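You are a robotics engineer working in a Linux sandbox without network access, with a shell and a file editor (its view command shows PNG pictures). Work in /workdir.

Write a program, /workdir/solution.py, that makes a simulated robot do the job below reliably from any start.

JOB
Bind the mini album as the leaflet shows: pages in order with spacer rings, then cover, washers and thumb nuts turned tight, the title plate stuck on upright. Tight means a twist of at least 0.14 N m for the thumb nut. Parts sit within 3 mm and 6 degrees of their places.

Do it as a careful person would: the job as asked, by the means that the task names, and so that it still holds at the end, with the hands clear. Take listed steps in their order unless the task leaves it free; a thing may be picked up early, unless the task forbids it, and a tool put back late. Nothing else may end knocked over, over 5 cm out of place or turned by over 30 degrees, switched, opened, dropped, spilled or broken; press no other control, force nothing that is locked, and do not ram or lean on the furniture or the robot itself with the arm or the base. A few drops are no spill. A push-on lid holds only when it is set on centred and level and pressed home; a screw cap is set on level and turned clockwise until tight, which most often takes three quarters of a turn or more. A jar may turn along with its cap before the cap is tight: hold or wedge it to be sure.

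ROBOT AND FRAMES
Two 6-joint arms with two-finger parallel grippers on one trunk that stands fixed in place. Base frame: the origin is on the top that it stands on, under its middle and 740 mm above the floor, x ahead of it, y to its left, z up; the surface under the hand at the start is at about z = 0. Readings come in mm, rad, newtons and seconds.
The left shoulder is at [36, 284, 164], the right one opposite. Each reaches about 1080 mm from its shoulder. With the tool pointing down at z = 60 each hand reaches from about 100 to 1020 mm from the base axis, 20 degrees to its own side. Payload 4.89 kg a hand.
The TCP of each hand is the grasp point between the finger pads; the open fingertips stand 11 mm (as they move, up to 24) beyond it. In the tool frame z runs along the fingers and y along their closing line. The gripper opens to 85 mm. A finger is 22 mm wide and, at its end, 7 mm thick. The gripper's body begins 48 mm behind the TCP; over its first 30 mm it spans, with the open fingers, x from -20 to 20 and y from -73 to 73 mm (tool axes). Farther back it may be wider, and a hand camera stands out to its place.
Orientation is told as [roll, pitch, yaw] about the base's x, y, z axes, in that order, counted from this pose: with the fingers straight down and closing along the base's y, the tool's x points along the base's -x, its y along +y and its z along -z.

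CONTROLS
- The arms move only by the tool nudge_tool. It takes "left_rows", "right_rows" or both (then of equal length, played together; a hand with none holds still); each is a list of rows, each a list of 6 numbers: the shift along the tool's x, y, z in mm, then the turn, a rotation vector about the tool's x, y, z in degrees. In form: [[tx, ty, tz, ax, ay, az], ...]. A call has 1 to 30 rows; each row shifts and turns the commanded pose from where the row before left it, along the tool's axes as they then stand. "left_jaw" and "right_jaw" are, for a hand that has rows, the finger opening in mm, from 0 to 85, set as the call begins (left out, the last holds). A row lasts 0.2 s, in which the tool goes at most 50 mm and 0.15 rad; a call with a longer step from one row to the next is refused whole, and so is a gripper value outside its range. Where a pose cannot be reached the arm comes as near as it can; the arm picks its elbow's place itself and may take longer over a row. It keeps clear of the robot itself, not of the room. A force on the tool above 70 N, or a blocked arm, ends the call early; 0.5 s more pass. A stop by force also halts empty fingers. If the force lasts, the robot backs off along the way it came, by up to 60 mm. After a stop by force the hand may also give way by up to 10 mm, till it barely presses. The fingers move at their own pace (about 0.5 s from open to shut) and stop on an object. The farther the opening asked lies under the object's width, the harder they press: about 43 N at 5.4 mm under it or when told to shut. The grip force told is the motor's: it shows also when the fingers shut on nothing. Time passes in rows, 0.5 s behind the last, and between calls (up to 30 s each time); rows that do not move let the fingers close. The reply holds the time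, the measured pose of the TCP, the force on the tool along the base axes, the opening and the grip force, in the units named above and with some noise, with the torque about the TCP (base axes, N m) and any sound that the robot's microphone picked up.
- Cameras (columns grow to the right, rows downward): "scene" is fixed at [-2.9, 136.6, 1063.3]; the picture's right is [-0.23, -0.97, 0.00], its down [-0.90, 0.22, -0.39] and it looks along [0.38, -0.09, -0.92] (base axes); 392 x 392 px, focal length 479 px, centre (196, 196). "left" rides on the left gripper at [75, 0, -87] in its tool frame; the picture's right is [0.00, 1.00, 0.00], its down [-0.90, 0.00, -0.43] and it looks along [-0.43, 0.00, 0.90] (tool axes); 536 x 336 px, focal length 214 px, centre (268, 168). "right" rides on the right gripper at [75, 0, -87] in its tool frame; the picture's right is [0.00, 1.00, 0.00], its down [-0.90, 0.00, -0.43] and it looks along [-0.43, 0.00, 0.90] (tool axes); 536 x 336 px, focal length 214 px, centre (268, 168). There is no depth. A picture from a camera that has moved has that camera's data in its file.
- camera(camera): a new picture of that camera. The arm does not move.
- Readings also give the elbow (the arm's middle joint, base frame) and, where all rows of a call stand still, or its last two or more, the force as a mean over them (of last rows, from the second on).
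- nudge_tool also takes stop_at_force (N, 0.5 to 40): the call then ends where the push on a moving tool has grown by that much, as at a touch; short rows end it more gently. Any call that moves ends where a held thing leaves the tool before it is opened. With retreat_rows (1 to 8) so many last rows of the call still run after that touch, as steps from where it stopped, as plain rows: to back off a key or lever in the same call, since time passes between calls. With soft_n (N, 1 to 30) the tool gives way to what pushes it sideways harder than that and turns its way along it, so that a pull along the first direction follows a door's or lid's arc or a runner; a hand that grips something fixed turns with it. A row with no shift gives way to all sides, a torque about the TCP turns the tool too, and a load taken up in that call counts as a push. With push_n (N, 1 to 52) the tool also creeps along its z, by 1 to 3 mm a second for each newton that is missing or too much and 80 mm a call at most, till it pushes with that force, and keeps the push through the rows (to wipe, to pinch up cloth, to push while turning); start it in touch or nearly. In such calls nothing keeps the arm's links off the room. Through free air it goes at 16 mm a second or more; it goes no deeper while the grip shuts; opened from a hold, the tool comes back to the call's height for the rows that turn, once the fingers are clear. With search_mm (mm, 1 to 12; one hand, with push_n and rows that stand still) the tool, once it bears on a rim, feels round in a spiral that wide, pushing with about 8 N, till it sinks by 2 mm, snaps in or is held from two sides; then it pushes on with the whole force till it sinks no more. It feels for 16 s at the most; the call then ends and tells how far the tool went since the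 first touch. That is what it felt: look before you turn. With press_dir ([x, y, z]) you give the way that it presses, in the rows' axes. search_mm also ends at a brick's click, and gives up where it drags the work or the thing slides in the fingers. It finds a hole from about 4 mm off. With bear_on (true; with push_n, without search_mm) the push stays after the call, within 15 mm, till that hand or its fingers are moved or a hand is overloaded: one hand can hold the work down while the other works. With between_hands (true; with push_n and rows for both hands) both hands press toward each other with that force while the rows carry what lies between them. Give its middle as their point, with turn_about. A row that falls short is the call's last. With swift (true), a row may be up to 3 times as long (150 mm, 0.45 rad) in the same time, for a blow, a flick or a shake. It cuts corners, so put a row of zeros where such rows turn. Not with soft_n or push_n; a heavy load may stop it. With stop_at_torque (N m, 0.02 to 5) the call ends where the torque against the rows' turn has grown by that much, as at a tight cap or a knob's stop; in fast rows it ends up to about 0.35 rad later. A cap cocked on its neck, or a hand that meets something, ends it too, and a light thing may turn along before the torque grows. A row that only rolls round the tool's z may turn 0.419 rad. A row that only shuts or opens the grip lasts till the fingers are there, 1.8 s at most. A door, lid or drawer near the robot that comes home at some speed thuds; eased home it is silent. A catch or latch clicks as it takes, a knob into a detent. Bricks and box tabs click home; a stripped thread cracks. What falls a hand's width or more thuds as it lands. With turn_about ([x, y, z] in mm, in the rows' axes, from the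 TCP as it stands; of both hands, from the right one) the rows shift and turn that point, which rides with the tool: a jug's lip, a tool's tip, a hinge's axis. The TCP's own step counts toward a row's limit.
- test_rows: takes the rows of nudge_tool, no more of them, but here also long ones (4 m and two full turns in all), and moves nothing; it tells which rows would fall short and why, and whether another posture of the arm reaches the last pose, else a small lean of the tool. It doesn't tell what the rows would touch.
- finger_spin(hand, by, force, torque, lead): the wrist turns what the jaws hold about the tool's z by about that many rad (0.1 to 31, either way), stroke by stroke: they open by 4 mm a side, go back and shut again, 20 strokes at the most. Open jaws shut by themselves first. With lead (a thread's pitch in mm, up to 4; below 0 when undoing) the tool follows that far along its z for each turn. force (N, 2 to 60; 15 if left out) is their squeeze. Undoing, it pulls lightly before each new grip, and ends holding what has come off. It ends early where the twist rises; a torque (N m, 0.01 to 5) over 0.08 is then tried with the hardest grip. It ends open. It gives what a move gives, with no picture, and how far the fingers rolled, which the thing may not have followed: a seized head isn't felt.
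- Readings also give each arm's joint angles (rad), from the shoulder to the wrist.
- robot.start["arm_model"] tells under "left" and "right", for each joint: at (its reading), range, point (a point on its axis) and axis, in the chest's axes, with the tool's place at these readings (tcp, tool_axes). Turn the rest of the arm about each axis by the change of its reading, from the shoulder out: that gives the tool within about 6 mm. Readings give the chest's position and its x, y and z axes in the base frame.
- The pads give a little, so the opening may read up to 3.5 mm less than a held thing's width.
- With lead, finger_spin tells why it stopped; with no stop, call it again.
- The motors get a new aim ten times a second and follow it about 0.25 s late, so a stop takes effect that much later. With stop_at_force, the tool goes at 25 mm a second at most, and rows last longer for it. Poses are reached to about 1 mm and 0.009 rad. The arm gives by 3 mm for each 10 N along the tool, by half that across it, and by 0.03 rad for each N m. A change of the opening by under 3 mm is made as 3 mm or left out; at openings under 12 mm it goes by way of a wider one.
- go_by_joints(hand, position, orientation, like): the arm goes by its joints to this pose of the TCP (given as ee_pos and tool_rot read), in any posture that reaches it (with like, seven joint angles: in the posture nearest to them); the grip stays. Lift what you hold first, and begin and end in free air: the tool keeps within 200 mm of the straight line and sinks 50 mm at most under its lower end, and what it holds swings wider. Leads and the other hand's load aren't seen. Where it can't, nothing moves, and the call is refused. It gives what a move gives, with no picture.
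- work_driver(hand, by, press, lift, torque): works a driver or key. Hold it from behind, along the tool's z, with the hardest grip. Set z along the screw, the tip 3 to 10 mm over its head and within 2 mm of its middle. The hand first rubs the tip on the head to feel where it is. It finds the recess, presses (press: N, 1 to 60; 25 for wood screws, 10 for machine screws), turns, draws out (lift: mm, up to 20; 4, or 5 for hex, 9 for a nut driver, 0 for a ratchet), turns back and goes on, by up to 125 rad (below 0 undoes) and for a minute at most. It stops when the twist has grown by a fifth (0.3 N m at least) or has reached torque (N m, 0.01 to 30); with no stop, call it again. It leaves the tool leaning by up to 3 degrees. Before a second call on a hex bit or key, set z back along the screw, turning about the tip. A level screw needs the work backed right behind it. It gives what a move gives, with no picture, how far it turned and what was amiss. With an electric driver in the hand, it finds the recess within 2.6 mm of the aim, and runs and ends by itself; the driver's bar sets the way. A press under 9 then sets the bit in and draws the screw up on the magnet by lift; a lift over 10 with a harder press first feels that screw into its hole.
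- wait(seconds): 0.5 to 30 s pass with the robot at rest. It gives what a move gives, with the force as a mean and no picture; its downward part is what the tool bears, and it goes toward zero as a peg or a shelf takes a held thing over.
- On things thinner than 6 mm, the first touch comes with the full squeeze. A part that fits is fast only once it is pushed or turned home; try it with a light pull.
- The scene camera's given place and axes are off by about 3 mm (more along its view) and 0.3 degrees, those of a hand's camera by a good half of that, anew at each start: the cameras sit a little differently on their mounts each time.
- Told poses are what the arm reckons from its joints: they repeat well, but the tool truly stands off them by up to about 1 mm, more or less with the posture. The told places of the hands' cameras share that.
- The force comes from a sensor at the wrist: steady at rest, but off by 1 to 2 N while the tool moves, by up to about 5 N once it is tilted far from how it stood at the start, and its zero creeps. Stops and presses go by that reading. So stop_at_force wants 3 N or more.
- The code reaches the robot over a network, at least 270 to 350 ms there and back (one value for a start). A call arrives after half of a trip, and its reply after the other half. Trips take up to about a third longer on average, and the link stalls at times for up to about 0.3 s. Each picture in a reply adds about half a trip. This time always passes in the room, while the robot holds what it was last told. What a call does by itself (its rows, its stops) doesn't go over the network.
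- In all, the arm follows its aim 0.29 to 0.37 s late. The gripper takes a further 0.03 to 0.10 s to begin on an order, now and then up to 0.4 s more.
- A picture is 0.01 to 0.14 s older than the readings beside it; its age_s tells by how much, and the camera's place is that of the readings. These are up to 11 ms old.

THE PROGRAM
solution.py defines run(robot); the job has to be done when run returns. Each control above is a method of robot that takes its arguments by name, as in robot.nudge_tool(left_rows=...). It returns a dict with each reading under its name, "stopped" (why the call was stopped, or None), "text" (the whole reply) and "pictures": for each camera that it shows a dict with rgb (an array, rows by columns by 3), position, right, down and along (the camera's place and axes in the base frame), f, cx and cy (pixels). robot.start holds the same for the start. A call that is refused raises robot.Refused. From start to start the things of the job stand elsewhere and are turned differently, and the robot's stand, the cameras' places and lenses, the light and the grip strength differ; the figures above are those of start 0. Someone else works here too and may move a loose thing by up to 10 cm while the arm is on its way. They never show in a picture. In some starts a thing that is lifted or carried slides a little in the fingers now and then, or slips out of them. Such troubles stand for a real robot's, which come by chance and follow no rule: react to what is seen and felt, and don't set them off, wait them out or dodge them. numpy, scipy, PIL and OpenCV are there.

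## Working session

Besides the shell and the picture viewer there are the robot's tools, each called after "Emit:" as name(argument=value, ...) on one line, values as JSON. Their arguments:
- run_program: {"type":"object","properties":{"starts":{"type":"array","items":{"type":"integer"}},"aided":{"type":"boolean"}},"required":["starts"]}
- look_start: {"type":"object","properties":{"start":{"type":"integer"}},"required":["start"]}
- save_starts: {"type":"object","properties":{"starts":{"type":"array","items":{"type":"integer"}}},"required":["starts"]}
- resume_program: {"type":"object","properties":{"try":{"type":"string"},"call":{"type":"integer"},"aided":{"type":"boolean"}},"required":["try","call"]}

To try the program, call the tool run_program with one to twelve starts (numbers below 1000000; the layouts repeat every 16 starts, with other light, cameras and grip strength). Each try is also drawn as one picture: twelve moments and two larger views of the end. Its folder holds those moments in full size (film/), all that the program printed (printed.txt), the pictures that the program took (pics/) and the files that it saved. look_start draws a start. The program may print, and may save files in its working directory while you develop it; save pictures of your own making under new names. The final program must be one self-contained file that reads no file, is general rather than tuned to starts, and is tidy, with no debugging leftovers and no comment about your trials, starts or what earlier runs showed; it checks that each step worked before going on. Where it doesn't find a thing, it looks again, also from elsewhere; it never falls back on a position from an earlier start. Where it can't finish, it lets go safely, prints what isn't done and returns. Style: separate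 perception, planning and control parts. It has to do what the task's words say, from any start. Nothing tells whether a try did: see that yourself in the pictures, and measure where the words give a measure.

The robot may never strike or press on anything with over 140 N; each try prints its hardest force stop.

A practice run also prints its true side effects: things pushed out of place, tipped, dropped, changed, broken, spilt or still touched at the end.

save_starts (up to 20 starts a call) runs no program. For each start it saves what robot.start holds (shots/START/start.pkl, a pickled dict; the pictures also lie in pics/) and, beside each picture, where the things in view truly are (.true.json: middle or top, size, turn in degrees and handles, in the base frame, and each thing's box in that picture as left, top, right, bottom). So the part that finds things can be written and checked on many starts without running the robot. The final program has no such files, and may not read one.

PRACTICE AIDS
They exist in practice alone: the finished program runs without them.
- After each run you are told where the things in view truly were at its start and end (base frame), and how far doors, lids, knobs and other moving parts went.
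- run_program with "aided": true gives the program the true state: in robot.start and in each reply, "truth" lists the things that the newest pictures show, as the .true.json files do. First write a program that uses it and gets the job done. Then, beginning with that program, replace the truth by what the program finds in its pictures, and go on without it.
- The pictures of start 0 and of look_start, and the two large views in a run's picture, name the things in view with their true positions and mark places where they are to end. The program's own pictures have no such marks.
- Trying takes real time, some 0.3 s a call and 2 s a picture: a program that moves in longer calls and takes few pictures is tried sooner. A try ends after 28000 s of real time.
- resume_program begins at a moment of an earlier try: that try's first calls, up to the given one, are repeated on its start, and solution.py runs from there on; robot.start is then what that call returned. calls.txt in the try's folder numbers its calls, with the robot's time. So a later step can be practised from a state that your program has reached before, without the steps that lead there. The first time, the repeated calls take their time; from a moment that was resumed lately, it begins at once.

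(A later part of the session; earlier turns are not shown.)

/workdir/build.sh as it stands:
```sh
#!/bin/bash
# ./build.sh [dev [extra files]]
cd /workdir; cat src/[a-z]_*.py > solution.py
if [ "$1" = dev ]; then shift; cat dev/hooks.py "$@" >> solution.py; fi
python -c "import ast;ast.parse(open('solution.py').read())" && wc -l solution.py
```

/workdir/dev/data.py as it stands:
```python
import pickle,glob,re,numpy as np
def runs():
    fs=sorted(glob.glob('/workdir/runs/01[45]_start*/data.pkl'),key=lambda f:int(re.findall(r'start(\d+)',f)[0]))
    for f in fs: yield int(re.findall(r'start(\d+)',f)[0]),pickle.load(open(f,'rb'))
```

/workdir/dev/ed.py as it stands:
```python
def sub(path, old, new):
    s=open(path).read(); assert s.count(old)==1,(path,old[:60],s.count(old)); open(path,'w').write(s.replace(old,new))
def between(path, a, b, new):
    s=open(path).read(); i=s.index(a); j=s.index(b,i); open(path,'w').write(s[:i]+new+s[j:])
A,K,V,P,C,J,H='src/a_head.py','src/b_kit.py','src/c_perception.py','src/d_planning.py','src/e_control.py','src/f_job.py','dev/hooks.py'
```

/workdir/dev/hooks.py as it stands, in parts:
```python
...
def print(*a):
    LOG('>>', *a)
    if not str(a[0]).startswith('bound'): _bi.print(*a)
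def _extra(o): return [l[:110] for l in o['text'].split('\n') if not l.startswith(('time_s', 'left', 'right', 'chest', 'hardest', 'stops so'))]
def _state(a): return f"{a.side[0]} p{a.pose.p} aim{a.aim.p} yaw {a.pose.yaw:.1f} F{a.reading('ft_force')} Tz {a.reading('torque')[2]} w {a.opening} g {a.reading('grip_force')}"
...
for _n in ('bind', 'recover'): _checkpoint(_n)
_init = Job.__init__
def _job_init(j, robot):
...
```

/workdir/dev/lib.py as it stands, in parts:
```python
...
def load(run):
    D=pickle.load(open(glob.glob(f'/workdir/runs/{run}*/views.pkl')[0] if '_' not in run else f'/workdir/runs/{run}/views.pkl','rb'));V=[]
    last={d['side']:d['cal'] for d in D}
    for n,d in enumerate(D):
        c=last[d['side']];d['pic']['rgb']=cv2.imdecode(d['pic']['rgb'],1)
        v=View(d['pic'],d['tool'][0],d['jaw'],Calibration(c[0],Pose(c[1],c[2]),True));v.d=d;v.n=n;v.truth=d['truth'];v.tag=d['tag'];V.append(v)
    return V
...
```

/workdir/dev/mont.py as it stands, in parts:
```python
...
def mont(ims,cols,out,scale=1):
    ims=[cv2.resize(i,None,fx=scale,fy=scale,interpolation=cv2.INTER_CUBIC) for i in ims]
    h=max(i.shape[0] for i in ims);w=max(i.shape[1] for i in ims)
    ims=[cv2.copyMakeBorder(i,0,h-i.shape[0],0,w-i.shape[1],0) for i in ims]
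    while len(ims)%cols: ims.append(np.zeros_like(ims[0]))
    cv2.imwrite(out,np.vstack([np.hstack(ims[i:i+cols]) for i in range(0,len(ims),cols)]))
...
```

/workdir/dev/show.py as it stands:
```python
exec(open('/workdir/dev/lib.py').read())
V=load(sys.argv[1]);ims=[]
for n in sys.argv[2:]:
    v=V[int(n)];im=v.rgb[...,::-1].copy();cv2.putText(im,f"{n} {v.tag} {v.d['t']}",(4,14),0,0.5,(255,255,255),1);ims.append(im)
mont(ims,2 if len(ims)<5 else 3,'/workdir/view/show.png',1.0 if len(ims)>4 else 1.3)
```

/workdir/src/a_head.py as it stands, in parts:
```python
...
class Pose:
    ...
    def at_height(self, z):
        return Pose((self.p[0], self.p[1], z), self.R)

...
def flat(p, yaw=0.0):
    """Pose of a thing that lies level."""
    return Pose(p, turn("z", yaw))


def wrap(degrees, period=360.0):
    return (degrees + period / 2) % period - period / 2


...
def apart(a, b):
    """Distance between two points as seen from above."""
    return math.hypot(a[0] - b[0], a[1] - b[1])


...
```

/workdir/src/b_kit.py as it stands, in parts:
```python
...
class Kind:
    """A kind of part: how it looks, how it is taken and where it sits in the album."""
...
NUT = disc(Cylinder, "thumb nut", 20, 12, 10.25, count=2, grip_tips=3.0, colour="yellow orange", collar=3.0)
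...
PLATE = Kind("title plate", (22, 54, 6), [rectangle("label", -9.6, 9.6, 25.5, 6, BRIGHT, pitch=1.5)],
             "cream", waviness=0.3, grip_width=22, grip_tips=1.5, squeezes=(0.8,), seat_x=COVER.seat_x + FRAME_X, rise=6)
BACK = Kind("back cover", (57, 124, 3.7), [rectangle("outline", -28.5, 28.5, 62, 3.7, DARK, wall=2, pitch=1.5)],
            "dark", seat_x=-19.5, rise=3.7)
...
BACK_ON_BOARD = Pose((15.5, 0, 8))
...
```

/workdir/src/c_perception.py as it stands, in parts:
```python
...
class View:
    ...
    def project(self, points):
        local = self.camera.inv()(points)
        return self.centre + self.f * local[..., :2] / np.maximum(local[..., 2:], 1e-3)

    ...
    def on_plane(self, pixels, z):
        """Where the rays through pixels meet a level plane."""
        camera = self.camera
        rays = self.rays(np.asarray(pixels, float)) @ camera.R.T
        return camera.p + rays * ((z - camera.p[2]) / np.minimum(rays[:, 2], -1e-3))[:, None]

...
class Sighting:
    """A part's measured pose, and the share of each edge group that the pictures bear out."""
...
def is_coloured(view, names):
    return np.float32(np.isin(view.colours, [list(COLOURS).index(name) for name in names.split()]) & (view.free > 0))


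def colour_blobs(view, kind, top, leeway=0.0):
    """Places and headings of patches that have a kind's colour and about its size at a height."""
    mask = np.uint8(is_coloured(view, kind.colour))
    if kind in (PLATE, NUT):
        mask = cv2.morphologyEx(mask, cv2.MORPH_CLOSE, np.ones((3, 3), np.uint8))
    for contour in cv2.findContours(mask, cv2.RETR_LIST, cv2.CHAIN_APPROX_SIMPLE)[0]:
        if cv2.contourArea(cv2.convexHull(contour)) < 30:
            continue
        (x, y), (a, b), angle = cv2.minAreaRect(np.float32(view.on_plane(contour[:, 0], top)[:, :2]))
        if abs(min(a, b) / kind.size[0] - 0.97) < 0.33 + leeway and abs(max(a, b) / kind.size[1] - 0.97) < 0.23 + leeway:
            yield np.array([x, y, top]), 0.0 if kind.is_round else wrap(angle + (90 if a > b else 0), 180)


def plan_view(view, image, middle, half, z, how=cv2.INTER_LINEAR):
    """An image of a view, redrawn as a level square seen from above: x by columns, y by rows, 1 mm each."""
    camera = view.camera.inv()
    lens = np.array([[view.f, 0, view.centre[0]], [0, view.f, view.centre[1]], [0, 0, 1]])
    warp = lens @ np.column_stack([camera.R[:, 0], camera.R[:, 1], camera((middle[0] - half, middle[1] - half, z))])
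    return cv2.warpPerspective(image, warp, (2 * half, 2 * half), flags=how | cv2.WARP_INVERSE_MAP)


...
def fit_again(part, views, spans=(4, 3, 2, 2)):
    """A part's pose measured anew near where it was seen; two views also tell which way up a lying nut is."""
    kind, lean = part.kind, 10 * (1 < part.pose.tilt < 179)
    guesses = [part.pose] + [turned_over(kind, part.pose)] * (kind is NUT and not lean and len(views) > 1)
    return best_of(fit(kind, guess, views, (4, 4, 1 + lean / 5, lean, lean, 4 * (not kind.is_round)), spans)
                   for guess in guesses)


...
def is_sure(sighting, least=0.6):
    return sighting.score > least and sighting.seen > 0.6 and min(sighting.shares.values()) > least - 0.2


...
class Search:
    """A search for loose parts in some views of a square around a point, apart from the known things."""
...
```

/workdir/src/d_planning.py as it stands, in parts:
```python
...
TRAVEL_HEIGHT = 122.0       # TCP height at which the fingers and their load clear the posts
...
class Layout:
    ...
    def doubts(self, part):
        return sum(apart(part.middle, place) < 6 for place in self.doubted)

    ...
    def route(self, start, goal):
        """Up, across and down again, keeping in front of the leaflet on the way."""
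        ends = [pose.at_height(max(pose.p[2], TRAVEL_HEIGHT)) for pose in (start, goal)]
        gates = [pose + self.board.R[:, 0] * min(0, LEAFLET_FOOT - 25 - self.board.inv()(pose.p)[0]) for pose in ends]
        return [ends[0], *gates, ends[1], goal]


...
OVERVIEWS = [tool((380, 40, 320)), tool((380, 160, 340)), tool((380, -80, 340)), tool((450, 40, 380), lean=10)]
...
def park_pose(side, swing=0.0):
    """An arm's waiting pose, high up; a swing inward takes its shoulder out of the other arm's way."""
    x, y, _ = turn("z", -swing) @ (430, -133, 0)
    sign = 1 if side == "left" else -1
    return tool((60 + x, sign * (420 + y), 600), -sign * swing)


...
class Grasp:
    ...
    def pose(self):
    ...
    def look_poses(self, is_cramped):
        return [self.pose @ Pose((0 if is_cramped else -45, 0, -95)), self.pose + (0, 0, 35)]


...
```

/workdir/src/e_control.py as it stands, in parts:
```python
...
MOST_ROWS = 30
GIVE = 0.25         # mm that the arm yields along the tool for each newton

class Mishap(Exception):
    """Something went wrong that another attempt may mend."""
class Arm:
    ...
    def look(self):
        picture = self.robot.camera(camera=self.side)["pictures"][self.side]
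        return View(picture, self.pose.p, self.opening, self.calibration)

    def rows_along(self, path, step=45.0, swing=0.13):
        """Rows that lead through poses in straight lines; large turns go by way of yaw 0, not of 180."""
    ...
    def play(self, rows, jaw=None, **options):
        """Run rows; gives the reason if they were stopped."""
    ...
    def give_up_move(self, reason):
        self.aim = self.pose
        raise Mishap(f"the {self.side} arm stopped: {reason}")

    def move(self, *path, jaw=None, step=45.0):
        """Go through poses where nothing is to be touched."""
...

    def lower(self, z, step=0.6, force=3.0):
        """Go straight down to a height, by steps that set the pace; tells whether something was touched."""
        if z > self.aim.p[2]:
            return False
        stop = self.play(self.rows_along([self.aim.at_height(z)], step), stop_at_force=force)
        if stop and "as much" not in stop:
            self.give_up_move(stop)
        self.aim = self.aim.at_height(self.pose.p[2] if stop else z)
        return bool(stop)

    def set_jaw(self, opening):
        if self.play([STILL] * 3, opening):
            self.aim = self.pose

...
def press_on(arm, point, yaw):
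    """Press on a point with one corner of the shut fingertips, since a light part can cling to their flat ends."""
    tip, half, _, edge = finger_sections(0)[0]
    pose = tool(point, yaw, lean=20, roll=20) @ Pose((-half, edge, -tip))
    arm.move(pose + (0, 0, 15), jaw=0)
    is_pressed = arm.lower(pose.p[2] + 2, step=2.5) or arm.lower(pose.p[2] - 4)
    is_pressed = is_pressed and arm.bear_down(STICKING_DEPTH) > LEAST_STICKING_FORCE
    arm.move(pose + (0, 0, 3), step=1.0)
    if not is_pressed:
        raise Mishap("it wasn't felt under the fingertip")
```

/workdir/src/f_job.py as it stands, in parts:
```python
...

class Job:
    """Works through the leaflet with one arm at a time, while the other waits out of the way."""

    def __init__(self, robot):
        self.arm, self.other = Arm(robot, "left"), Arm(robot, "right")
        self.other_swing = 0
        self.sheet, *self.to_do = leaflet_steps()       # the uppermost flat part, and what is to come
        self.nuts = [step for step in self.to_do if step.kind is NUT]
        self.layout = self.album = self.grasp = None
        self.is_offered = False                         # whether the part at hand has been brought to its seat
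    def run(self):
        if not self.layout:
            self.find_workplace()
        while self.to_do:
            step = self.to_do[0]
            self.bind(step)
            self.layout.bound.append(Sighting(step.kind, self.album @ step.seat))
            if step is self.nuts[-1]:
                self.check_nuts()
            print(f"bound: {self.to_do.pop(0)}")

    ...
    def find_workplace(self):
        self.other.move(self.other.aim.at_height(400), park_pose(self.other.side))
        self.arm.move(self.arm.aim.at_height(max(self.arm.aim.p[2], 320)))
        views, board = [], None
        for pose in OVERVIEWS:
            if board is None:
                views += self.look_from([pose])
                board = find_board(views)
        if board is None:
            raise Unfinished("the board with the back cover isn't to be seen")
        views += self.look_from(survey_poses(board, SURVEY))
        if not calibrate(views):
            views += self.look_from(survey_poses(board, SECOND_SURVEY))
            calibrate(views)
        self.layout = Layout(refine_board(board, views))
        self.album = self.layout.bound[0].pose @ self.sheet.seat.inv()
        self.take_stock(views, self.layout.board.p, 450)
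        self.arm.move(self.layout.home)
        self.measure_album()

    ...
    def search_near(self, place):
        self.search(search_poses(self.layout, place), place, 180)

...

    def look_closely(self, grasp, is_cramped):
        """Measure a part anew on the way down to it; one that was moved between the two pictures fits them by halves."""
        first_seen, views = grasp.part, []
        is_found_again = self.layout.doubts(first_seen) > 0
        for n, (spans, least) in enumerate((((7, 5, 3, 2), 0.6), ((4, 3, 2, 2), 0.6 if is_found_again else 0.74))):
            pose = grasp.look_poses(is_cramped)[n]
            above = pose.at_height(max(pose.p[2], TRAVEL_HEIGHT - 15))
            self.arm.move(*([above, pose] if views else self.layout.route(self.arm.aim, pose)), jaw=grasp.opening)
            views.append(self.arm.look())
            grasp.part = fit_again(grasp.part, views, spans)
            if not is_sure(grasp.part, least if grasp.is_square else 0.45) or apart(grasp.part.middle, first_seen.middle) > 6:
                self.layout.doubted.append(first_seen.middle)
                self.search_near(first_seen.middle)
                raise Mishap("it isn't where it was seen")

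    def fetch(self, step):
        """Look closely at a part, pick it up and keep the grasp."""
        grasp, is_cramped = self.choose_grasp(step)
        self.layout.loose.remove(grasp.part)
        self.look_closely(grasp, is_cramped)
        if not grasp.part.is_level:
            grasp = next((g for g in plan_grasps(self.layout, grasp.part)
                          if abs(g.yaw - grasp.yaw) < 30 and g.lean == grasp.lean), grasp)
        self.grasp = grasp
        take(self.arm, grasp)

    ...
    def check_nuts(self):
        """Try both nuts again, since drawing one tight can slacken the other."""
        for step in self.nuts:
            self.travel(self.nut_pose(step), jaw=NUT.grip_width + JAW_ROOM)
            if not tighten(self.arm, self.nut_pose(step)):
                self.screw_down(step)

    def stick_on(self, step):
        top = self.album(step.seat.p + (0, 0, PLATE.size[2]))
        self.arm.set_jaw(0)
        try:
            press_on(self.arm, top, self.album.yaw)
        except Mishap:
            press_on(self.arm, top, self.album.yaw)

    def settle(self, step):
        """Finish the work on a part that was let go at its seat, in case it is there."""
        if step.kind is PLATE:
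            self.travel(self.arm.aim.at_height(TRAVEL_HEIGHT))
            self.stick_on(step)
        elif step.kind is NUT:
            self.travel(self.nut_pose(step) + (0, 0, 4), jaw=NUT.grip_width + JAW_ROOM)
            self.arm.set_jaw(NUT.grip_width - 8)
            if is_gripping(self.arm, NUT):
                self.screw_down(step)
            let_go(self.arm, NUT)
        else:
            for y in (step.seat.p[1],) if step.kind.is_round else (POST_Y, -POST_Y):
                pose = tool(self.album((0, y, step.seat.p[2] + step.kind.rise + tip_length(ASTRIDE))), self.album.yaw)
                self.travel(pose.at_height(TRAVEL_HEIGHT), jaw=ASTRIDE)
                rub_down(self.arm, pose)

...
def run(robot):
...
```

```bash
cd /workdir && cat dev/lib.py; cat dev/crop.py; python dev/crop.py 051_start54 366 255 16 60 117 118 119 120 121 122 123
```

```text
import glob,sys,time
sys.path.insert(0,'/workdir/dev')
for f in sorted(glob.glob('/workdir/src/[a-z]_*.py')): exec(compile(open(f).read(),f,'exec'))
from data import *
from mont import mont
np.set_printoptions(suppress=True,linewidth=200,precision=2)
def views(d,side,cal=None):
    cal=cal or Calibration();V=[]
    for x in d['D']:
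        if x['side']==side:
            v=View(x['pic'],x['tool'][0],x['jaw'],cal);v.tag=x['tag'];v.truth=x['truth'];V.append(v)
    return V
def iscal(v): return isinstance(v.tag,str) and v.tag[:3] in('cal','ove')
def calviews(s,d,side):
    sh,p,R=pickle.load(open('/workdir/dev/cal.pkl','rb'))[s,side]
    return views(d,side,Calibration(sh,Pose(p,R),True))
def patch(v,pose,hx,hy,res):
    xs=hx-(np.arange(int(2*hx/res))+.5)*res;ys=hy-(np.arange(int(2*hy/res))+.5)*res
    X,Y=np.meshgrid(xs,ys,indexing='ij');uv=v.project(pose(np.stack([X,Y,0*X],-1)))
    return v.sample(v.rgb,uv,cv2.INTER_CUBIC),v.sample(v.free,uv,cv2.INTER_NEAREST)>0

def kind_of(t,B):
    n=t['name']
    if 'page' in n:
        r=np.array(t['centre'][:2])-B[:2]
        return PAGES[int(np.argmin([apart(r,q) for q in((15,-255),(-90,255),(115,255),(-90,-255))]))]
    return {'spacer ring':RING,'thumb nut':NUT,'flower washer':WASHER,'album front cover':COVER,'title plate':PLATE}.get(n)
def true_pose(t): return flat((*t['centre'][:2],t['foot_top_z'][0]))
def pairs(V):
    return [(a,b) for a,b in zip(V,V[1:]) if a.tag[0]=='c1' and b.tag[0]=='c2']

def load(run):
    D=pickle.load(open(glob.glob(f'/workdir/runs/{run}*/views.pkl')[0] if '_' not in run else f'/workdir/runs/{run}/views.pkl','rb'));V=[]
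    last={d['side']:d['cal'] for d in D}
    for n,d in enumerate(D):
        c=last[d['side']];d['pic']['rgb']=cv2.imdecode(d['pic']['rgb'],1)
        v=View(d['pic'],d['tool'][0],d['jaw'],Calibration(c[0],Pose(c[1],c[2]),True));v.d=d;v.n=n;v.truth=d['truth'];v.tag=d['tag'];V.append(v)
    return V
def overlay(v,kind,pose,scale=2,col=(255,0,0),im=None):
    if im is None: im=cv2.resize(v.rgb,None,fx=scale,fy=scale,interpolation=cv2.INTER_CUBIC)[...,::-1].copy()
    for e in kind.edges_seen_from(pose.inv()(v.camera.p)):
        q=(v.project(pose(e['point']))+0.5)*scale-0.5;cv2.circle(im,tuple(int(round(k)) for k in q),1,col,-1)
    return im
KIND={k.name:k for k in LOOSE_KINDS+[BACK]}
# usage: crop.py RUN x y z half n n n ...  -> crops around a 3D point
exec(open('/workdir/dev/lib.py').read())
V=load(sys.argv[1]);p=np.array(list(map(float,sys.argv[2:5])));half=float(sys.argv[5]);ims=[]
ns=[int(n) for n in sys.argv[6:]]
for n in ns:
    v=V[n]
    if not v.shows(p): continue
    c=v.project(p);s=half*v.f/np.linalg.norm(v.camera.p-p);k=100/s
    im=cv2.warpAffine(v.rgb[...,::-1],np.array([[k,0,100-k*c[0]],[0,k,100-k*c[1]]]),(200,200),flags=cv2.INTER_CUBIC)
    cv2.putText(im,f"{n} {v.tag[:6]} d{np.linalg.norm(v.camera.p-p):.0f}",(2,12),0,0.4,(255,255,255),1);ims.append(im)
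mont(ims[:24],8,'/workdir/view/show.png',1.0)
```

View /workdir/view/show.png

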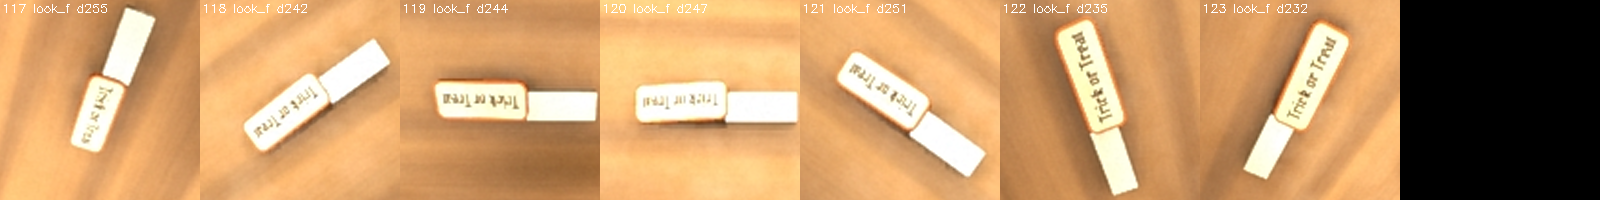

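```bash
cd /workdir && cat > dev/t16.py <<'E'
exec(open('/workdir/dev/lib.py').read())
V=load('051_start54')[117:124]
board=flat((355,35,0))
ims=[]
for v in V:
    m=np.uint8(is_coloured(v,'cream'))
    print(v.n,[(p.round(),round(y)) for p,y in colour_blobs(v,PLATE,18)],[(p.round(),round(y)) for p,y in colour_blobs(v,PLATE,18,0.35)])
    c=v.project(np.array([366,255,16.]));k=2.
    ims.append(cv2.warpAffine(cv2.cvtColor(m*255,cv2.COLOR_GRAY2BGR),np.array([[k,0,100-k*c[0]],[0,k,100-k*c[1]]]),(200,200),flags=cv2.INTER_NEAREST))
mont(ims,8,'/workdir/view/show.png',1.0)
for strays in (False,True):
    print([(s.middle,s.pose.tilt,s.score) for s in Search(V,board,np.array([370,290,0]),180,[Sighting(BACK,board@BACK_ON_BOARD)]).run([PLATE],strays)])
E
python dev/t16.py
```

```text
117 [(array([643., -16.,  18.]), 44), (array([539.,  28.,  18.]), -15)] [(array([643., -16.,  18.]), 44), (array([539.,  28.,  18.]), -15), (array([263., 261.,  18.]), 89), (array([356., 373.,  18.]), -70)]
118 [] [(array([265., 260.,  18.]), -90)]
119 [(array([739., 132.,  18.]), -31), (array([570.,  16.,  18.]), -24)] [(array([ 756., -272.,   18.]), 54), (array([739., 132.,  18.]), -31), (array([589., -37.,  18.]), 41), (array([582.,   2.,  18.]), 23), (array([570.,  16.,  18.]), -24), (array([542.,  16.,  18.]), -23), (array([533., 103.,  18.]), -22)]
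120 [] [(array([560.,  10.,  18.]), -1), (array([471., 319.,  18.]), -90), (array([469., 259.,  18.]), -90), (array([275., 319.,  18.]), -90), (array([275., 260.,  18.]), -90)]
121 [(array([588., 329.,  18.]), -80), (array([696., 154.,  18.]), -62), (array([537., 196.,  18.]), -12)] [(array([588., 329.,  18.]), -80), (array([696., 154.,  18.]), -62), (array([618., 197.,  18.]), 70), (array([615., 114.,  18.]), 35), (array([557., 182.,  18.]), -15), (array([537., 196.,  18.]), -12), (array([548., 110.,  18.]), -19), (array([534., 113.,  18.]), -12)]
122 [] [(array([644., 237.,  18.]), -81), (array([643., 229.,  18.]), -83)]
123 [] [(array([268., 317.,  18.]), 88), (array([268., 259.,  18.]), 89)]
[]
[]
```

View /workdir/view/show.png

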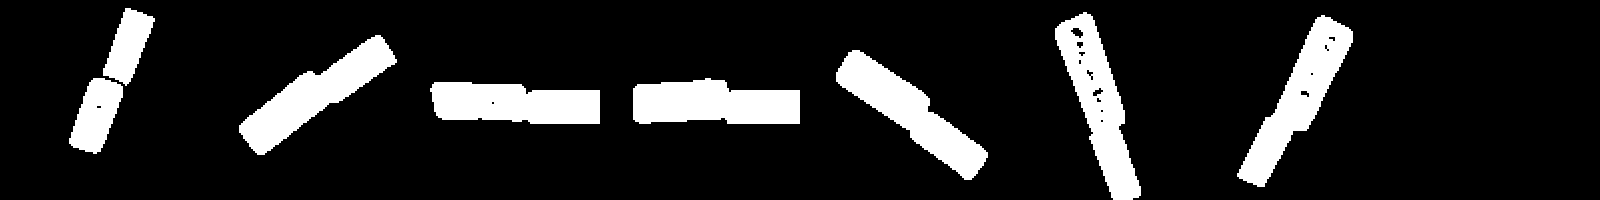

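```bash
cd /workdir && python - <<'E'
import sys; sys.path.insert(0,'dev')
from ed import *
between(V,'def colour_blobs(','def plan_view(','''def closed(mask, width):
    return cv2.morphologyEx(mask, cv2.MORPH_CLOSE, np.ones((width, width), np.uint8))


def blobs(view, mask, size, top, leeway):
    """Places and headings of the patches in a mask that have about a size at a height."""
    for contour in cv2.findContours(mask, cv2.RETR_LIST, cv2.CHAIN_APPROX_SIMPLE)[0]:
        if cv2.contourArea(cv2.convexHull(contour)) < 30:
            continue
        (x, y), (a, b), angle = cv2.minAreaRect(np.float32(view.on_plane(contour[:, 0], top)[:, :2]))
        if abs(min(a, b) / size[0] - 0.97) < 0.33 + leeway and abs(max(a, b) / size[1] - 0.97) < 0.23 + leeway:
            yield np.array([x, y, top]), wrap(angle + (90 if a > b else 0), 180)


def colour_blobs(view, kind, top, leeway=0.0):
    """Places and headings of patches that have a kind's colour and size, or that look like the plate's title."""
    mask = closed(np.uint8(is_coloured(view, kind.colour)), 3 if kind in (PLATE, NUT) else 1)
    found = [(place, yaw * (not kind.is_round)) for place, yaw in blobs(view, mask, kind.size, top, leeway)]
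    if kind is PLATE:
        grey = view.tone.mean(2)
        strokes = (grey < 0.85 * closed(grey, 5)) & (cv2.erode(closed(mask, 5), np.ones((3, 3), np.uint8)) > 0)
        found += blobs(view, closed(np.uint8(strokes), 5), TITLE_SIZE, top, leeway)
    return found


''')
sub(K,'BACK = Kind(','TITLE_SIZE = (9, 42)\nBACK = Kind(')
E
cat > dev/t16.py <<'E'
exec(open('/workdir/dev/lib.py').read())
V=load('051_start54')[117:124]
board=flat((355,35,0))
ims=[]
for v in V:
    mask=closed(np.uint8(is_coloured(v,'cream')),3)
    grey = v.tone.mean(2)
    strokes = (grey < 0.85 * closed(grey, 5)) & (cv2.erode(closed(mask, 5), np.ones((3, 3), np.uint8)) > 0)
    m=closed(np.uint8(strokes), 5)
    print(v.n,[(p.round(),round(y)) for p,y in colour_blobs(v,PLATE,18) if p[0]<520])
    c=v.project(np.array([366,255,16.]));k=2.
    ims.append(cv2.warpAffine(cv2.cvtColor(m*255,cv2.COLOR_GRAY2BGR),np.array([[k,0,100-k*c[0]],[0,k,100-k*c[1]]]),(200,200),flags=cv2.INTER_NEAREST))
mont(ims,8,'/workdir/view/show.png',1.0)
for strays in (False,True):
    print([(s.middle,s.pose.tilt,s.pose.yaw,s.score) for s in Search(V,board,np.array([370,290,0]),180,[Sighting(BACK,board@BACK_ON_BOARD)]).run([PLATE],strays)])
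E
python dev/t16.py; cat dev/t7.py
```

```text
117 [(array([366., 249.,  18.]), -8)]
118 []
119 []
120 [(array([367., 242.,  18.]), 5)]
121 []
122 []
123 [(array([366., 246.,  18.]), -6)]
[(array([366.45, 243.93,  13.16]), 0.0, 1.031666299803845, 0.8482758620689655)]
[(array([366.32, 243.92,  13.43]), 5.2456139156967945, 1.3011199973149086, 0.8896551724137931)]
# replays the first survey of runs: ordinary + stray search, then strays for all kinds (expects none), plate check
exec(open('/workdir/dev/lib.py').read())
import re
from multiprocessing import Pool
def one(run):
    cv2.setNumThreads(1)
    V=load(run);L=open(f'/workdir/runs/{run}/log.txt').read()
    S=[v for v in V[:next(i for i,v in enumerate(V) if v.tag=='view_album')]]
    t=time.time();board=refine_board(find_board(S[:1]) or find_board(S),S)
    job=Job.__new__(Job);job.layout=Layout(board);job.sheet,*job.to_do=leaflet_steps()
    job.take_stock(S,board.p,450);t1=time.time()-t
    extra=Search(S,board,board.p,450,job.layout.bound+job.layout.loose).run(LOOSE_KINDS,True)
    f=lambda P:[(p.kind.name[-4:],*map(int,p.middle),round(p.score,2),int(p.pose.tilt)) for p in P]
    old=re.search(r'stock \[(.*)\] missing (.*)',L)
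    return f"{run} {len(job.layout.loose)} (was {old[1].count('(')}) {t1:.0f}s/{time.time()-t:.0f}s missing {[k.name for k in job.missing_kinds()]} tilted {f([p for p in job.layout.loose if not p.is_level])} extra {f(extra)}"
runs=sorted(d.split('/')[-1] for r in sys.argv[1:] for d in glob.glob(f'/workdir/runs/{r}*'))
with Pool(4) as p:
    for l in p.imap(one,runs): print(l)
```

View /workdir/view/show.png

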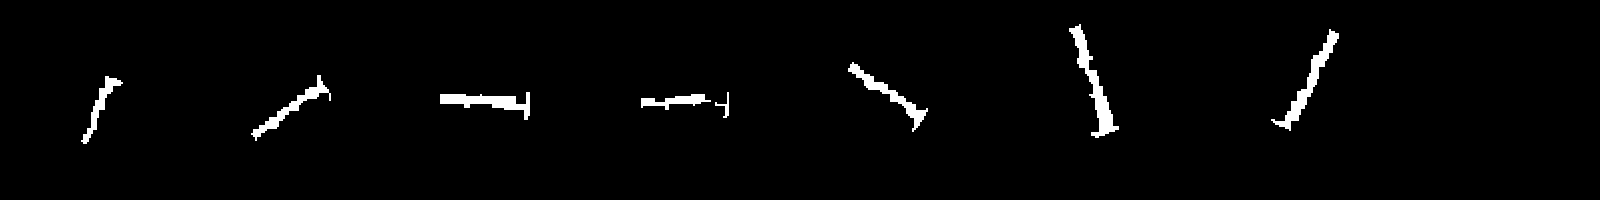

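```bash
cd /workdir && python - <<'E'
import sys; sys.path.insert(0,'dev')
from ed import *
sub(V,'''        grey = view.tone.mean(2)
        strokes = (grey < 0.85 * closed(grey, 5)) &''','''        red = view.tone[..., 0]
        strokes = (red < 0.88 * closed(red, 5)) &''')
sub('dev/t16.py','grey = v.tone.mean(2)','grey = v.tone[...,0]')
sub('dev/t16.py','0.85','0.88')
# start: draw back before lifting
sub(C,'''    def lower(self, z, step=0.6, force=3.0):
        """Go straight down to a height, by steps that set the pace; tells whether something was touched."""
        if z > self.aim.p[2]:
            return False
        stop = self.play(self.rows_along([self.aim.at_height(z)], step), stop_at_force=force)
        if stop and "as much" not in stop:
            self.give_up_move(stop)
        self.aim = self.aim.at_height(self.pose.p[2] if stop else z)
        return bool(stop)
''','''    def feel(self, goal, step, force):
        """Go straight toward a pose, by steps that set the pace; tells whether something was touched."""
        stop = self.play(self.rows_along([goal], step), stop_at_force=force)
        if stop and "as much" not in stop:
            self.give_up_move(stop)
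        self.aim = self.pose if stop else goal
        return bool(stop)

    def lower(self, z, step=0.6, force=3.0):
        """Feel down to a height; tells whether something was touched."""
        start = self.aim
        is_touching = z <= start.p[2] and self.feel(start.at_height(z), step, force)
        self.aim = start.at_height(self.aim.p[2])
        return is_touching

    def rise(self, z):
        """Get up to a height from a pose that may be close under the pinboard, or behind the leaflet's top."""
        for _ in range(4):
            if self.aim.p[0] < ROOMY_X or not self.feel(self.aim + (-45, 0, 0), 5, 5):
                break
            self.feel(self.aim + (3, 0, 15), 5, 5)
        self.move(self.aim.at_height(max(z, self.aim.p[2])))
''')
sub(C,'''GIVE = 0.25 ''','''ROOMY_X = 540.0     # a hand that is nearer than this has free air over it
GIVE = 0.25 ''')
sub(C,'arm.lower(pose.p[2] - 4)\n','arm.lower(pose.p[2] - 7)\n')
sub(J,'''        self.other.move(self.other.aim.at_height(400), park_pose(self.other.side))
        self.arm.move(self.arm.aim.at_height(max(self.arm.aim.p[2], 320)))
''','''        self.other.rise(400)
        self.other.move(park_pose(self.other.side))
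        self.arm.rise(320)
''')
E
python dev/t16.py; time python dev/t7.py 051_start4 051_start50 051_start5[2-9] 046_start3
```

```text
117 [(array([366., 249.,  18.]), -8)]
118 [(array([367., 244.,  18.]), 1)]
119 []
120 [(array([367., 242.,  18.]), 5)]
121 []
122 [(array([366., 243.,  18.]), 0)]
123 [(array([366., 246.,  18.]), -4)]
[(array([366.45, 243.93,  13.16]), 0.0, 1.031666299803845, 0.8482758620689655)]
[(array([366.32, 243.92,  13.43]), 5.250561560176909, 1.3035847022208538, 0.8931034482758621)]
046_start30 18 (was 18) 11s/45s missing [] tilted [] extra [('ring', 108, 346, 12, 0.61, 53)]
046_start34 18 (was 18) 10s/43s missing [] tilted [] extra []
046_start37 18 (was 18) 32s/67s missing [] tilted [('ring', 131, 219, 7, 0.91, 34)] extra [('ring', 362, -293, 16, 0.68, 53)]
046_start38 18 (was 18) 33s/71s missing [] tilted [('ring', 183, 80, 6, 0.88, 41)] extra []
051_start48 18 (was 18) 9s/46s missing [] tilted [] extra []
051_start49 18 (was 18) 13s/51s missing [] tilted [] extra [('ring', 138, 387, 5, 0.66, 52), ('ring', 382, -327, 17, 0.62, 66)]
051_start50 18 (was 18) 11s/43s missing [] tilted [] extra [('ring', 111, 345, 15, 0.63, 54)]
051_start52 18 (was 18) 12s/45s missing [] tilted [] extra [('ring', 12, -359, 18, 0.68, 84), ('ring', 327, -418, 7, 0.61, 59)]
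051_start53 18 (was 18) 30s/64s missing [] tilted [('ring', 133, 219, 6, 0.83, 34)] extra []
051_start54 18 (was 18) 31s/66s missing [] tilted [('ring', 182, 80, 7, 0.86, 42)] extra []
051_start55 18 (was 18) 8s/42s missing [] tilted [] extra []
051_start56 18 (was 18) 7s/40s missing [] tilted [] extra []
051_start57 18 (was 18) 24s/41s missing [] tilted [('ring', 129, 28, 7, 0.64, 79)] extra []
051_start58 18 (was 18) 9s/34s missing [] tilted [] extra [('ring', 117, 340, 21, 0.64, 50), ('ring', 321, -322, 6, 0.6, 62)]
051_start59 18 (was 18) 8s/31s missing [] tilted [] extra []
real	3m21.611s
user	6m19.214s
sys	0m11.578s
```

```bash
cd /workdir && for s in 49 56 57; do echo == $s; grep -B4 -A7 "isn't where" runs/051_start$s/log.txt | grep -v seated | cut -c1-250 | sed -e "s/('late'.*\(('ring'.*\)/...\1/" ; done
```

```text
== 49
[ 342.4]    again #51 spacer ring [265.09  82.48  11.51] yaw -0.0 tilt 0 {'hole': 1.0, 'rim': 1.0} seen 1.0 moved [-0.16 -0.03 -0.03] []
[ 344.6]    again #52 spacer ring [265.09  82.49  11.48] yaw -0.0 tilt 0 {'hole': 0.54, 'rim': 0.56} seen 2.0 moved [ 0.    0.01 -0.02] []
[ 360.2] shift 56 [-0.8   0.04 -0.15]
[ 374.5] stock [('ring', 334, -73, 11, 0.95, 0), (' nut', 312, 166, 13, 0.95, 0), (' nut', 488, 163, 13, 0.95, 0), ('late', 370, 339, 18, 0.93, 0), ('sher', 459, -40, 17, 0.9, 0), ('over', 470, -170, 17, 0.89, 0), ('page', 471, 340, 20, 0.88, 0), ('r
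[ 374.5] >> spacer ring on the left post at 26 mm: it isn't where it was seen
[ 374.5] == recover call 237 spacer ring on the left post at 26 mm
[ 384.3]    again #62 spacer ring [333.99 -73.5   11.71] yaw 0.0 tilt 0 {'hole': 1.0, 'rim': 1.0} seen 1.0 moved [-0.06  0.   -0.04] []
[ 386.5]    again #63 spacer ring [334.   -73.58  11.62] yaw 0.0 tilt 0 {'hole': 1.0, 'rim': 1.0} seen 2.0 moved [ 0.01 -0.08 -0.09] []
[ 392.8]    took spacer ring shift 1.5 l p[336.2 -73.9  33.7] aim[335.52 -73.64  34.12] yaw 0.1 F[0.3, -0.3, 0.6] Tz -0.01 w 15.6 g 27.3 want [335.5  -73.58  34.12]
[ 395.4]    inhand #64 spacer ring [-0.11 -0.15 -0.  ] 0.00 {'hole': 0.83, 'rim': 0.81} 0.64 [391.43 125.31  98.97] []
== 56
[ 716.8] == bind call 464 spacer ring on the right post at 47 mm
[ 722.5]    again #97 spacer ring [89.4  -5.46  6.33] yaw -0.0 tilt 0 {'hole': 1.0, 'rim': 0.97} seen 1.0 moved [-1.55  0.57 -0.21] []
[ 724.7]    again #98 spacer ring [89.4  -5.58  5.73] yaw -0.0 tilt 0 {'hole': 0.5, 'rim': 0.7} seen 2.0 moved [-0.   -0.12 -0.6 ] []
[ 751.9] stock [('sher', 409, -40, 18, 0.97, 0), ('sher', 409, 208, 17, 0.96, 0), ('over', 420, -170, 18, 0.83, 0), (' nut', 150, -117, 14, 0.79, 0), ...('ring', 89, -5, 3, 0.77, 0)] miss
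[ 751.9] >> spacer ring on the right post at 47 mm: it isn't where it was seen
[ 751.9] == recover call 497 spacer ring on the right post at 47 mm
[ 763.6]    again #107 spacer ring [89.98 -5.22  3.21] yaw -0.0 tilt 0 {'hole': 1.0, 'rim': 1.0} seen 1.0 moved [ 0.48  0.32 -0.05] []
[ 766.0]    again #108 spacer ring [90.   -5.24  3.36] yaw -0.0 tilt 0 {'hole': 0.5, 'rim': 0.67} seen 2.0 moved [ 0.02 -0.02  0.16] []
[ 793.2] stock [('sher', 409, -40, 18, 0.97, 0), ('sher', 409, 208, 17, 0.96, 0), ('over', 420, -170, 18, 0.83, 0), (' nut', 150, -117, 14, 0.79, 0), ...('ring', 89, -5, 3, 0.8, 0)] missi
[ 793.2] >> spacer ring on the right post at 47 mm: it isn't where it was seen
[ 793.2] == recover call 535 spacer ring on the right post at 47 mm
[ 804.5]    again #117 spacer ring [89.78 -5.47  3.01] yaw 0.0 tilt 0 {'hole': 1.0, 'rim': 1.0} seen 1.0 moved [ 0.32  0.37 -0.07] []
[ 806.9]    again #118 spacer ring [89.8  -5.47  3.31] yaw -0.0 tilt 0 {'hole': 0.54, 'rim': 0.7} seen 2.0 moved [ 0.02 -0.    0.3 ] []
[ 813.2]    took spacer ring shift 1.5 l p[91.3 -5.2 25.6] aim[91.08 -4.63 25.81] yaw 29.9 F[0.0, 0.4, -0.2] Tz 0.01 w 15.6 g 41.0 want [91.1  -4.72 25.81]
[ 816.1]    inhand #119 spacer ring [-0.9  -0.12 -0.  ] -0.00 {'rim': 0.82, 'hole': 1.0} 0.66 [341.52  40.82 100.12] []
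== 57
[ 408.7]    text l p[297.7 248.1 173.7] aim[369.44 290.28 145.15] yaw 70.0 F[0.6, -0.6, -0.3] Tz -0.01 w 84.8 g 0.0 ['head pan, tilt: [0.126, 1.117]']
[ 412.0]    text l p[301.2 222.  172.7] aim[297.65 248.16 173.15] yaw 114.9 F[0.5, -0.7, 0.6] Tz -0.02 w 84.8 g 0.1 ['head pan, tilt: [0.126, 1.117]']
[ 416.8]    text l p[304.5  35.7 169.9] aim[301.04 221.73 172.54] yaw 0.1 F[0.2, -1.1, -0.7] Tz -0.01 w 84.8 g 0.1 ['head pan, tilt: [0.126, 1.117]']
[ 416.8] stock [('ring', 201, 202, 11, 0.97, 0), (' nut', 419, 95, 13, 0.96, 0), ('sher', 409, -89, 17, 0.96, 0), ('late', 319, 289, 19, 0.94, 0), ('sher', 409, 159, 17, 0.91, 0), ('over', 420, -219, 16, 0.89, 0), ('page', 215, -219, 21, 0.88, 0), ('
[ 416.8] >> spacer ring on the right post at 26 mm: it isn't where it was seen
[ 416.8] == recover call 263 spacer ring on the right post at 26 mm
[ 418.9]    text l p[304.5  35.8 170. ] aim[304.66  35.36 169.98] yaw 0.1 F[-0.1, -1.1, -0.7] Tz -0.02 w 84.8 g 0.0 ['head pan, tilt: [0.126, 1.117]']
[ 420.7]    text l p[369.4  63.4 121.8] aim[304.66  35.36 169.98] yaw 0.1 F[-0.3, -1.0, -0.2] Tz -0.03 w 69.9 g 0.0 ['head pan, tilt: [0.126, 1.117]']
[ 423.1]    text l p[369.4   7.3 122.1] aim[369.55  63.27 121.92] yaw 0.1 F[0.0, -0.4, 0.0] Tz -0.02 w 69.9 g 0.1 ['head pan, tilt: [0.126, 1.117]']
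[ 427.4]    text l p[247.7 201.8 129.1] aim[369.6    7.25 121.98] yaw 0.1 F[-0.2, -0.9, 0.2] Tz -0.02 w 26.8 g 0.1 ['head pan, tilt: [0.126, 1.117]']
```

```bash
cd /workdir && python dev/show.py 051_start56 97 98 117 118; grep "again" runs/046_start24/log.txt | grep "\[ *\(89\|90\)\." | cut -c1-200
```

```text
[ 762.4]    again #97 spacer ring [90.17 -4.26  3.84] yaw -0.0 tilt 0 {'hole': 1.0, 'rim': 0.91} seen 1.0 moved [ 0.16  0.58 -0.07] [('ring', [90.0, -5.0, 4.0], 59.0, 0)]
[ 764.9]    again #98 spacer ring [90.19 -4.25  3.77] yaw -0.0 tilt 0 {'hole': 0.5, 'rim': 0.53} seen 2.0 moved [ 0.01  0.01 -0.06] []
```

View /workdir/view/show.png

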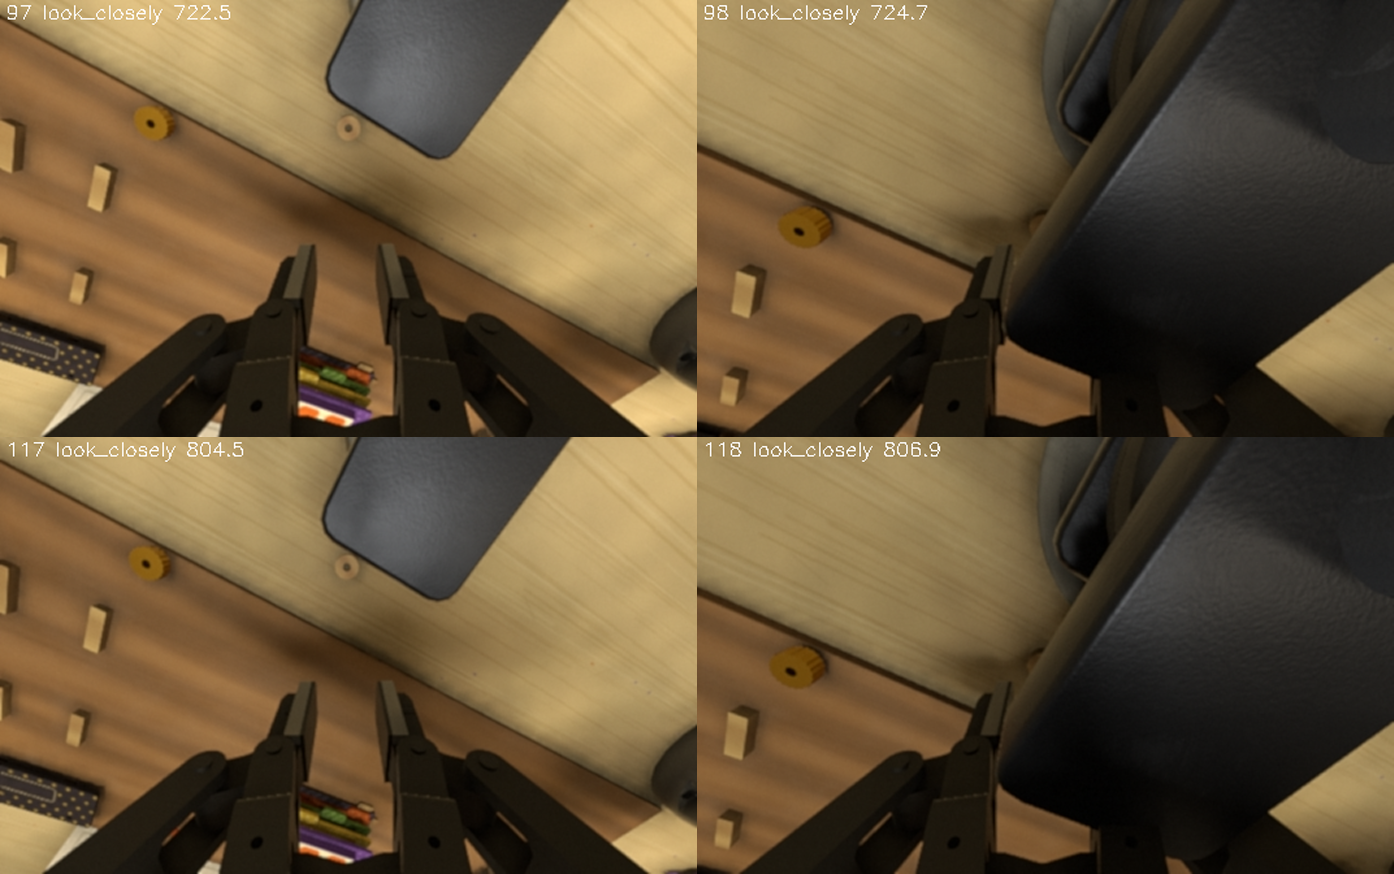

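```bash
cd /workdir && python - <<'E'
import sys; sys.path.insert(0,'dev')
from ed import *
between(J,'    def look_closely(','    def fetch(self, step):','''    def look_closely(self, grasp, is_cramped):
        """Measure a part anew from two poses on the way down to it.

        One that fits the first picture alone has been moved in between, unless a search finds it
        in the same place: then it is only hidden from nearby.
        """
        first_seen, views = grasp.part, []
        for n, (spans, least) in enumerate((((7, 5, 3, 2), 0.6), ((4, 3, 2, 2), 0.74))):
            pose = grasp.look_poses(is_cramped)[n]
            above = pose.at_height(max(pose.p[2], TRAVEL_HEIGHT - 15))
            self.arm.move(*([above, pose] if n else self.layout.route(self.arm.aim, pose)), jaw=grasp.opening)
            views.append(self.arm.look())
            part = fit_again(grasp.part, views, spans)
            if is_sure(part, least if grasp.is_square else 0.45) and apart(part.middle, first_seen.middle) < 6:
                grasp.part = part
            elif not (n and grasp.part.score > 0.8 and self.layout.doubts(first_seen)):
                self.layout.doubted.append(first_seen.middle)
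                self.search_near(first_seen.middle)
                raise Mishap("it isn't where it was seen")

''')
between(J,'    def stick_on(self, step):','    def settle(','''    def stick_on(self, step):
        self.arm.set_jaw(0)
        insist(press_on, self.arm, self.album(step.seat.p + (0, 0, PLATE.size[2])), self.album.yaw)

''')
sub(J,'''        if not self.layout:
            self.find_workplace()
''','''        insist(self.find_workplace)
''')
sub(J,'''                self.check_nuts()
''','''                insist(self.check_nuts)
''')
sub(J,'''class Job:
''','''def insist(action, *arguments):
    """Do something, and once more if a mishap cuts it short."""
    try:
        action(*arguments)
    except Mishap as mishap:
        print(f"Trying again, as {mishap}")
        action(*arguments)


class Job:
''')
sub(H,"_init = Job.__init__","_fw = Job.find_workplace\nJob.find_workplace = lambda j: None if '_RESUME' in globals() else _fw(j)\n_init = Job.__init__")
sub(H,"if not l.startswith(('time_s',","if not l.startswith(('head pan', 'time_s',")
E
cat > dev/x.py <<'E'

def _first(j):
    j.other.rise(400); j.other.move(park_pose(j.other.side)); j.arm.rise(320); j.arm.move(OVERVIEWS[0]); j.to_do = []
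Job.run = _first
E
./build.sh dev dev/x.py
```

```text
1858 solution.py
```

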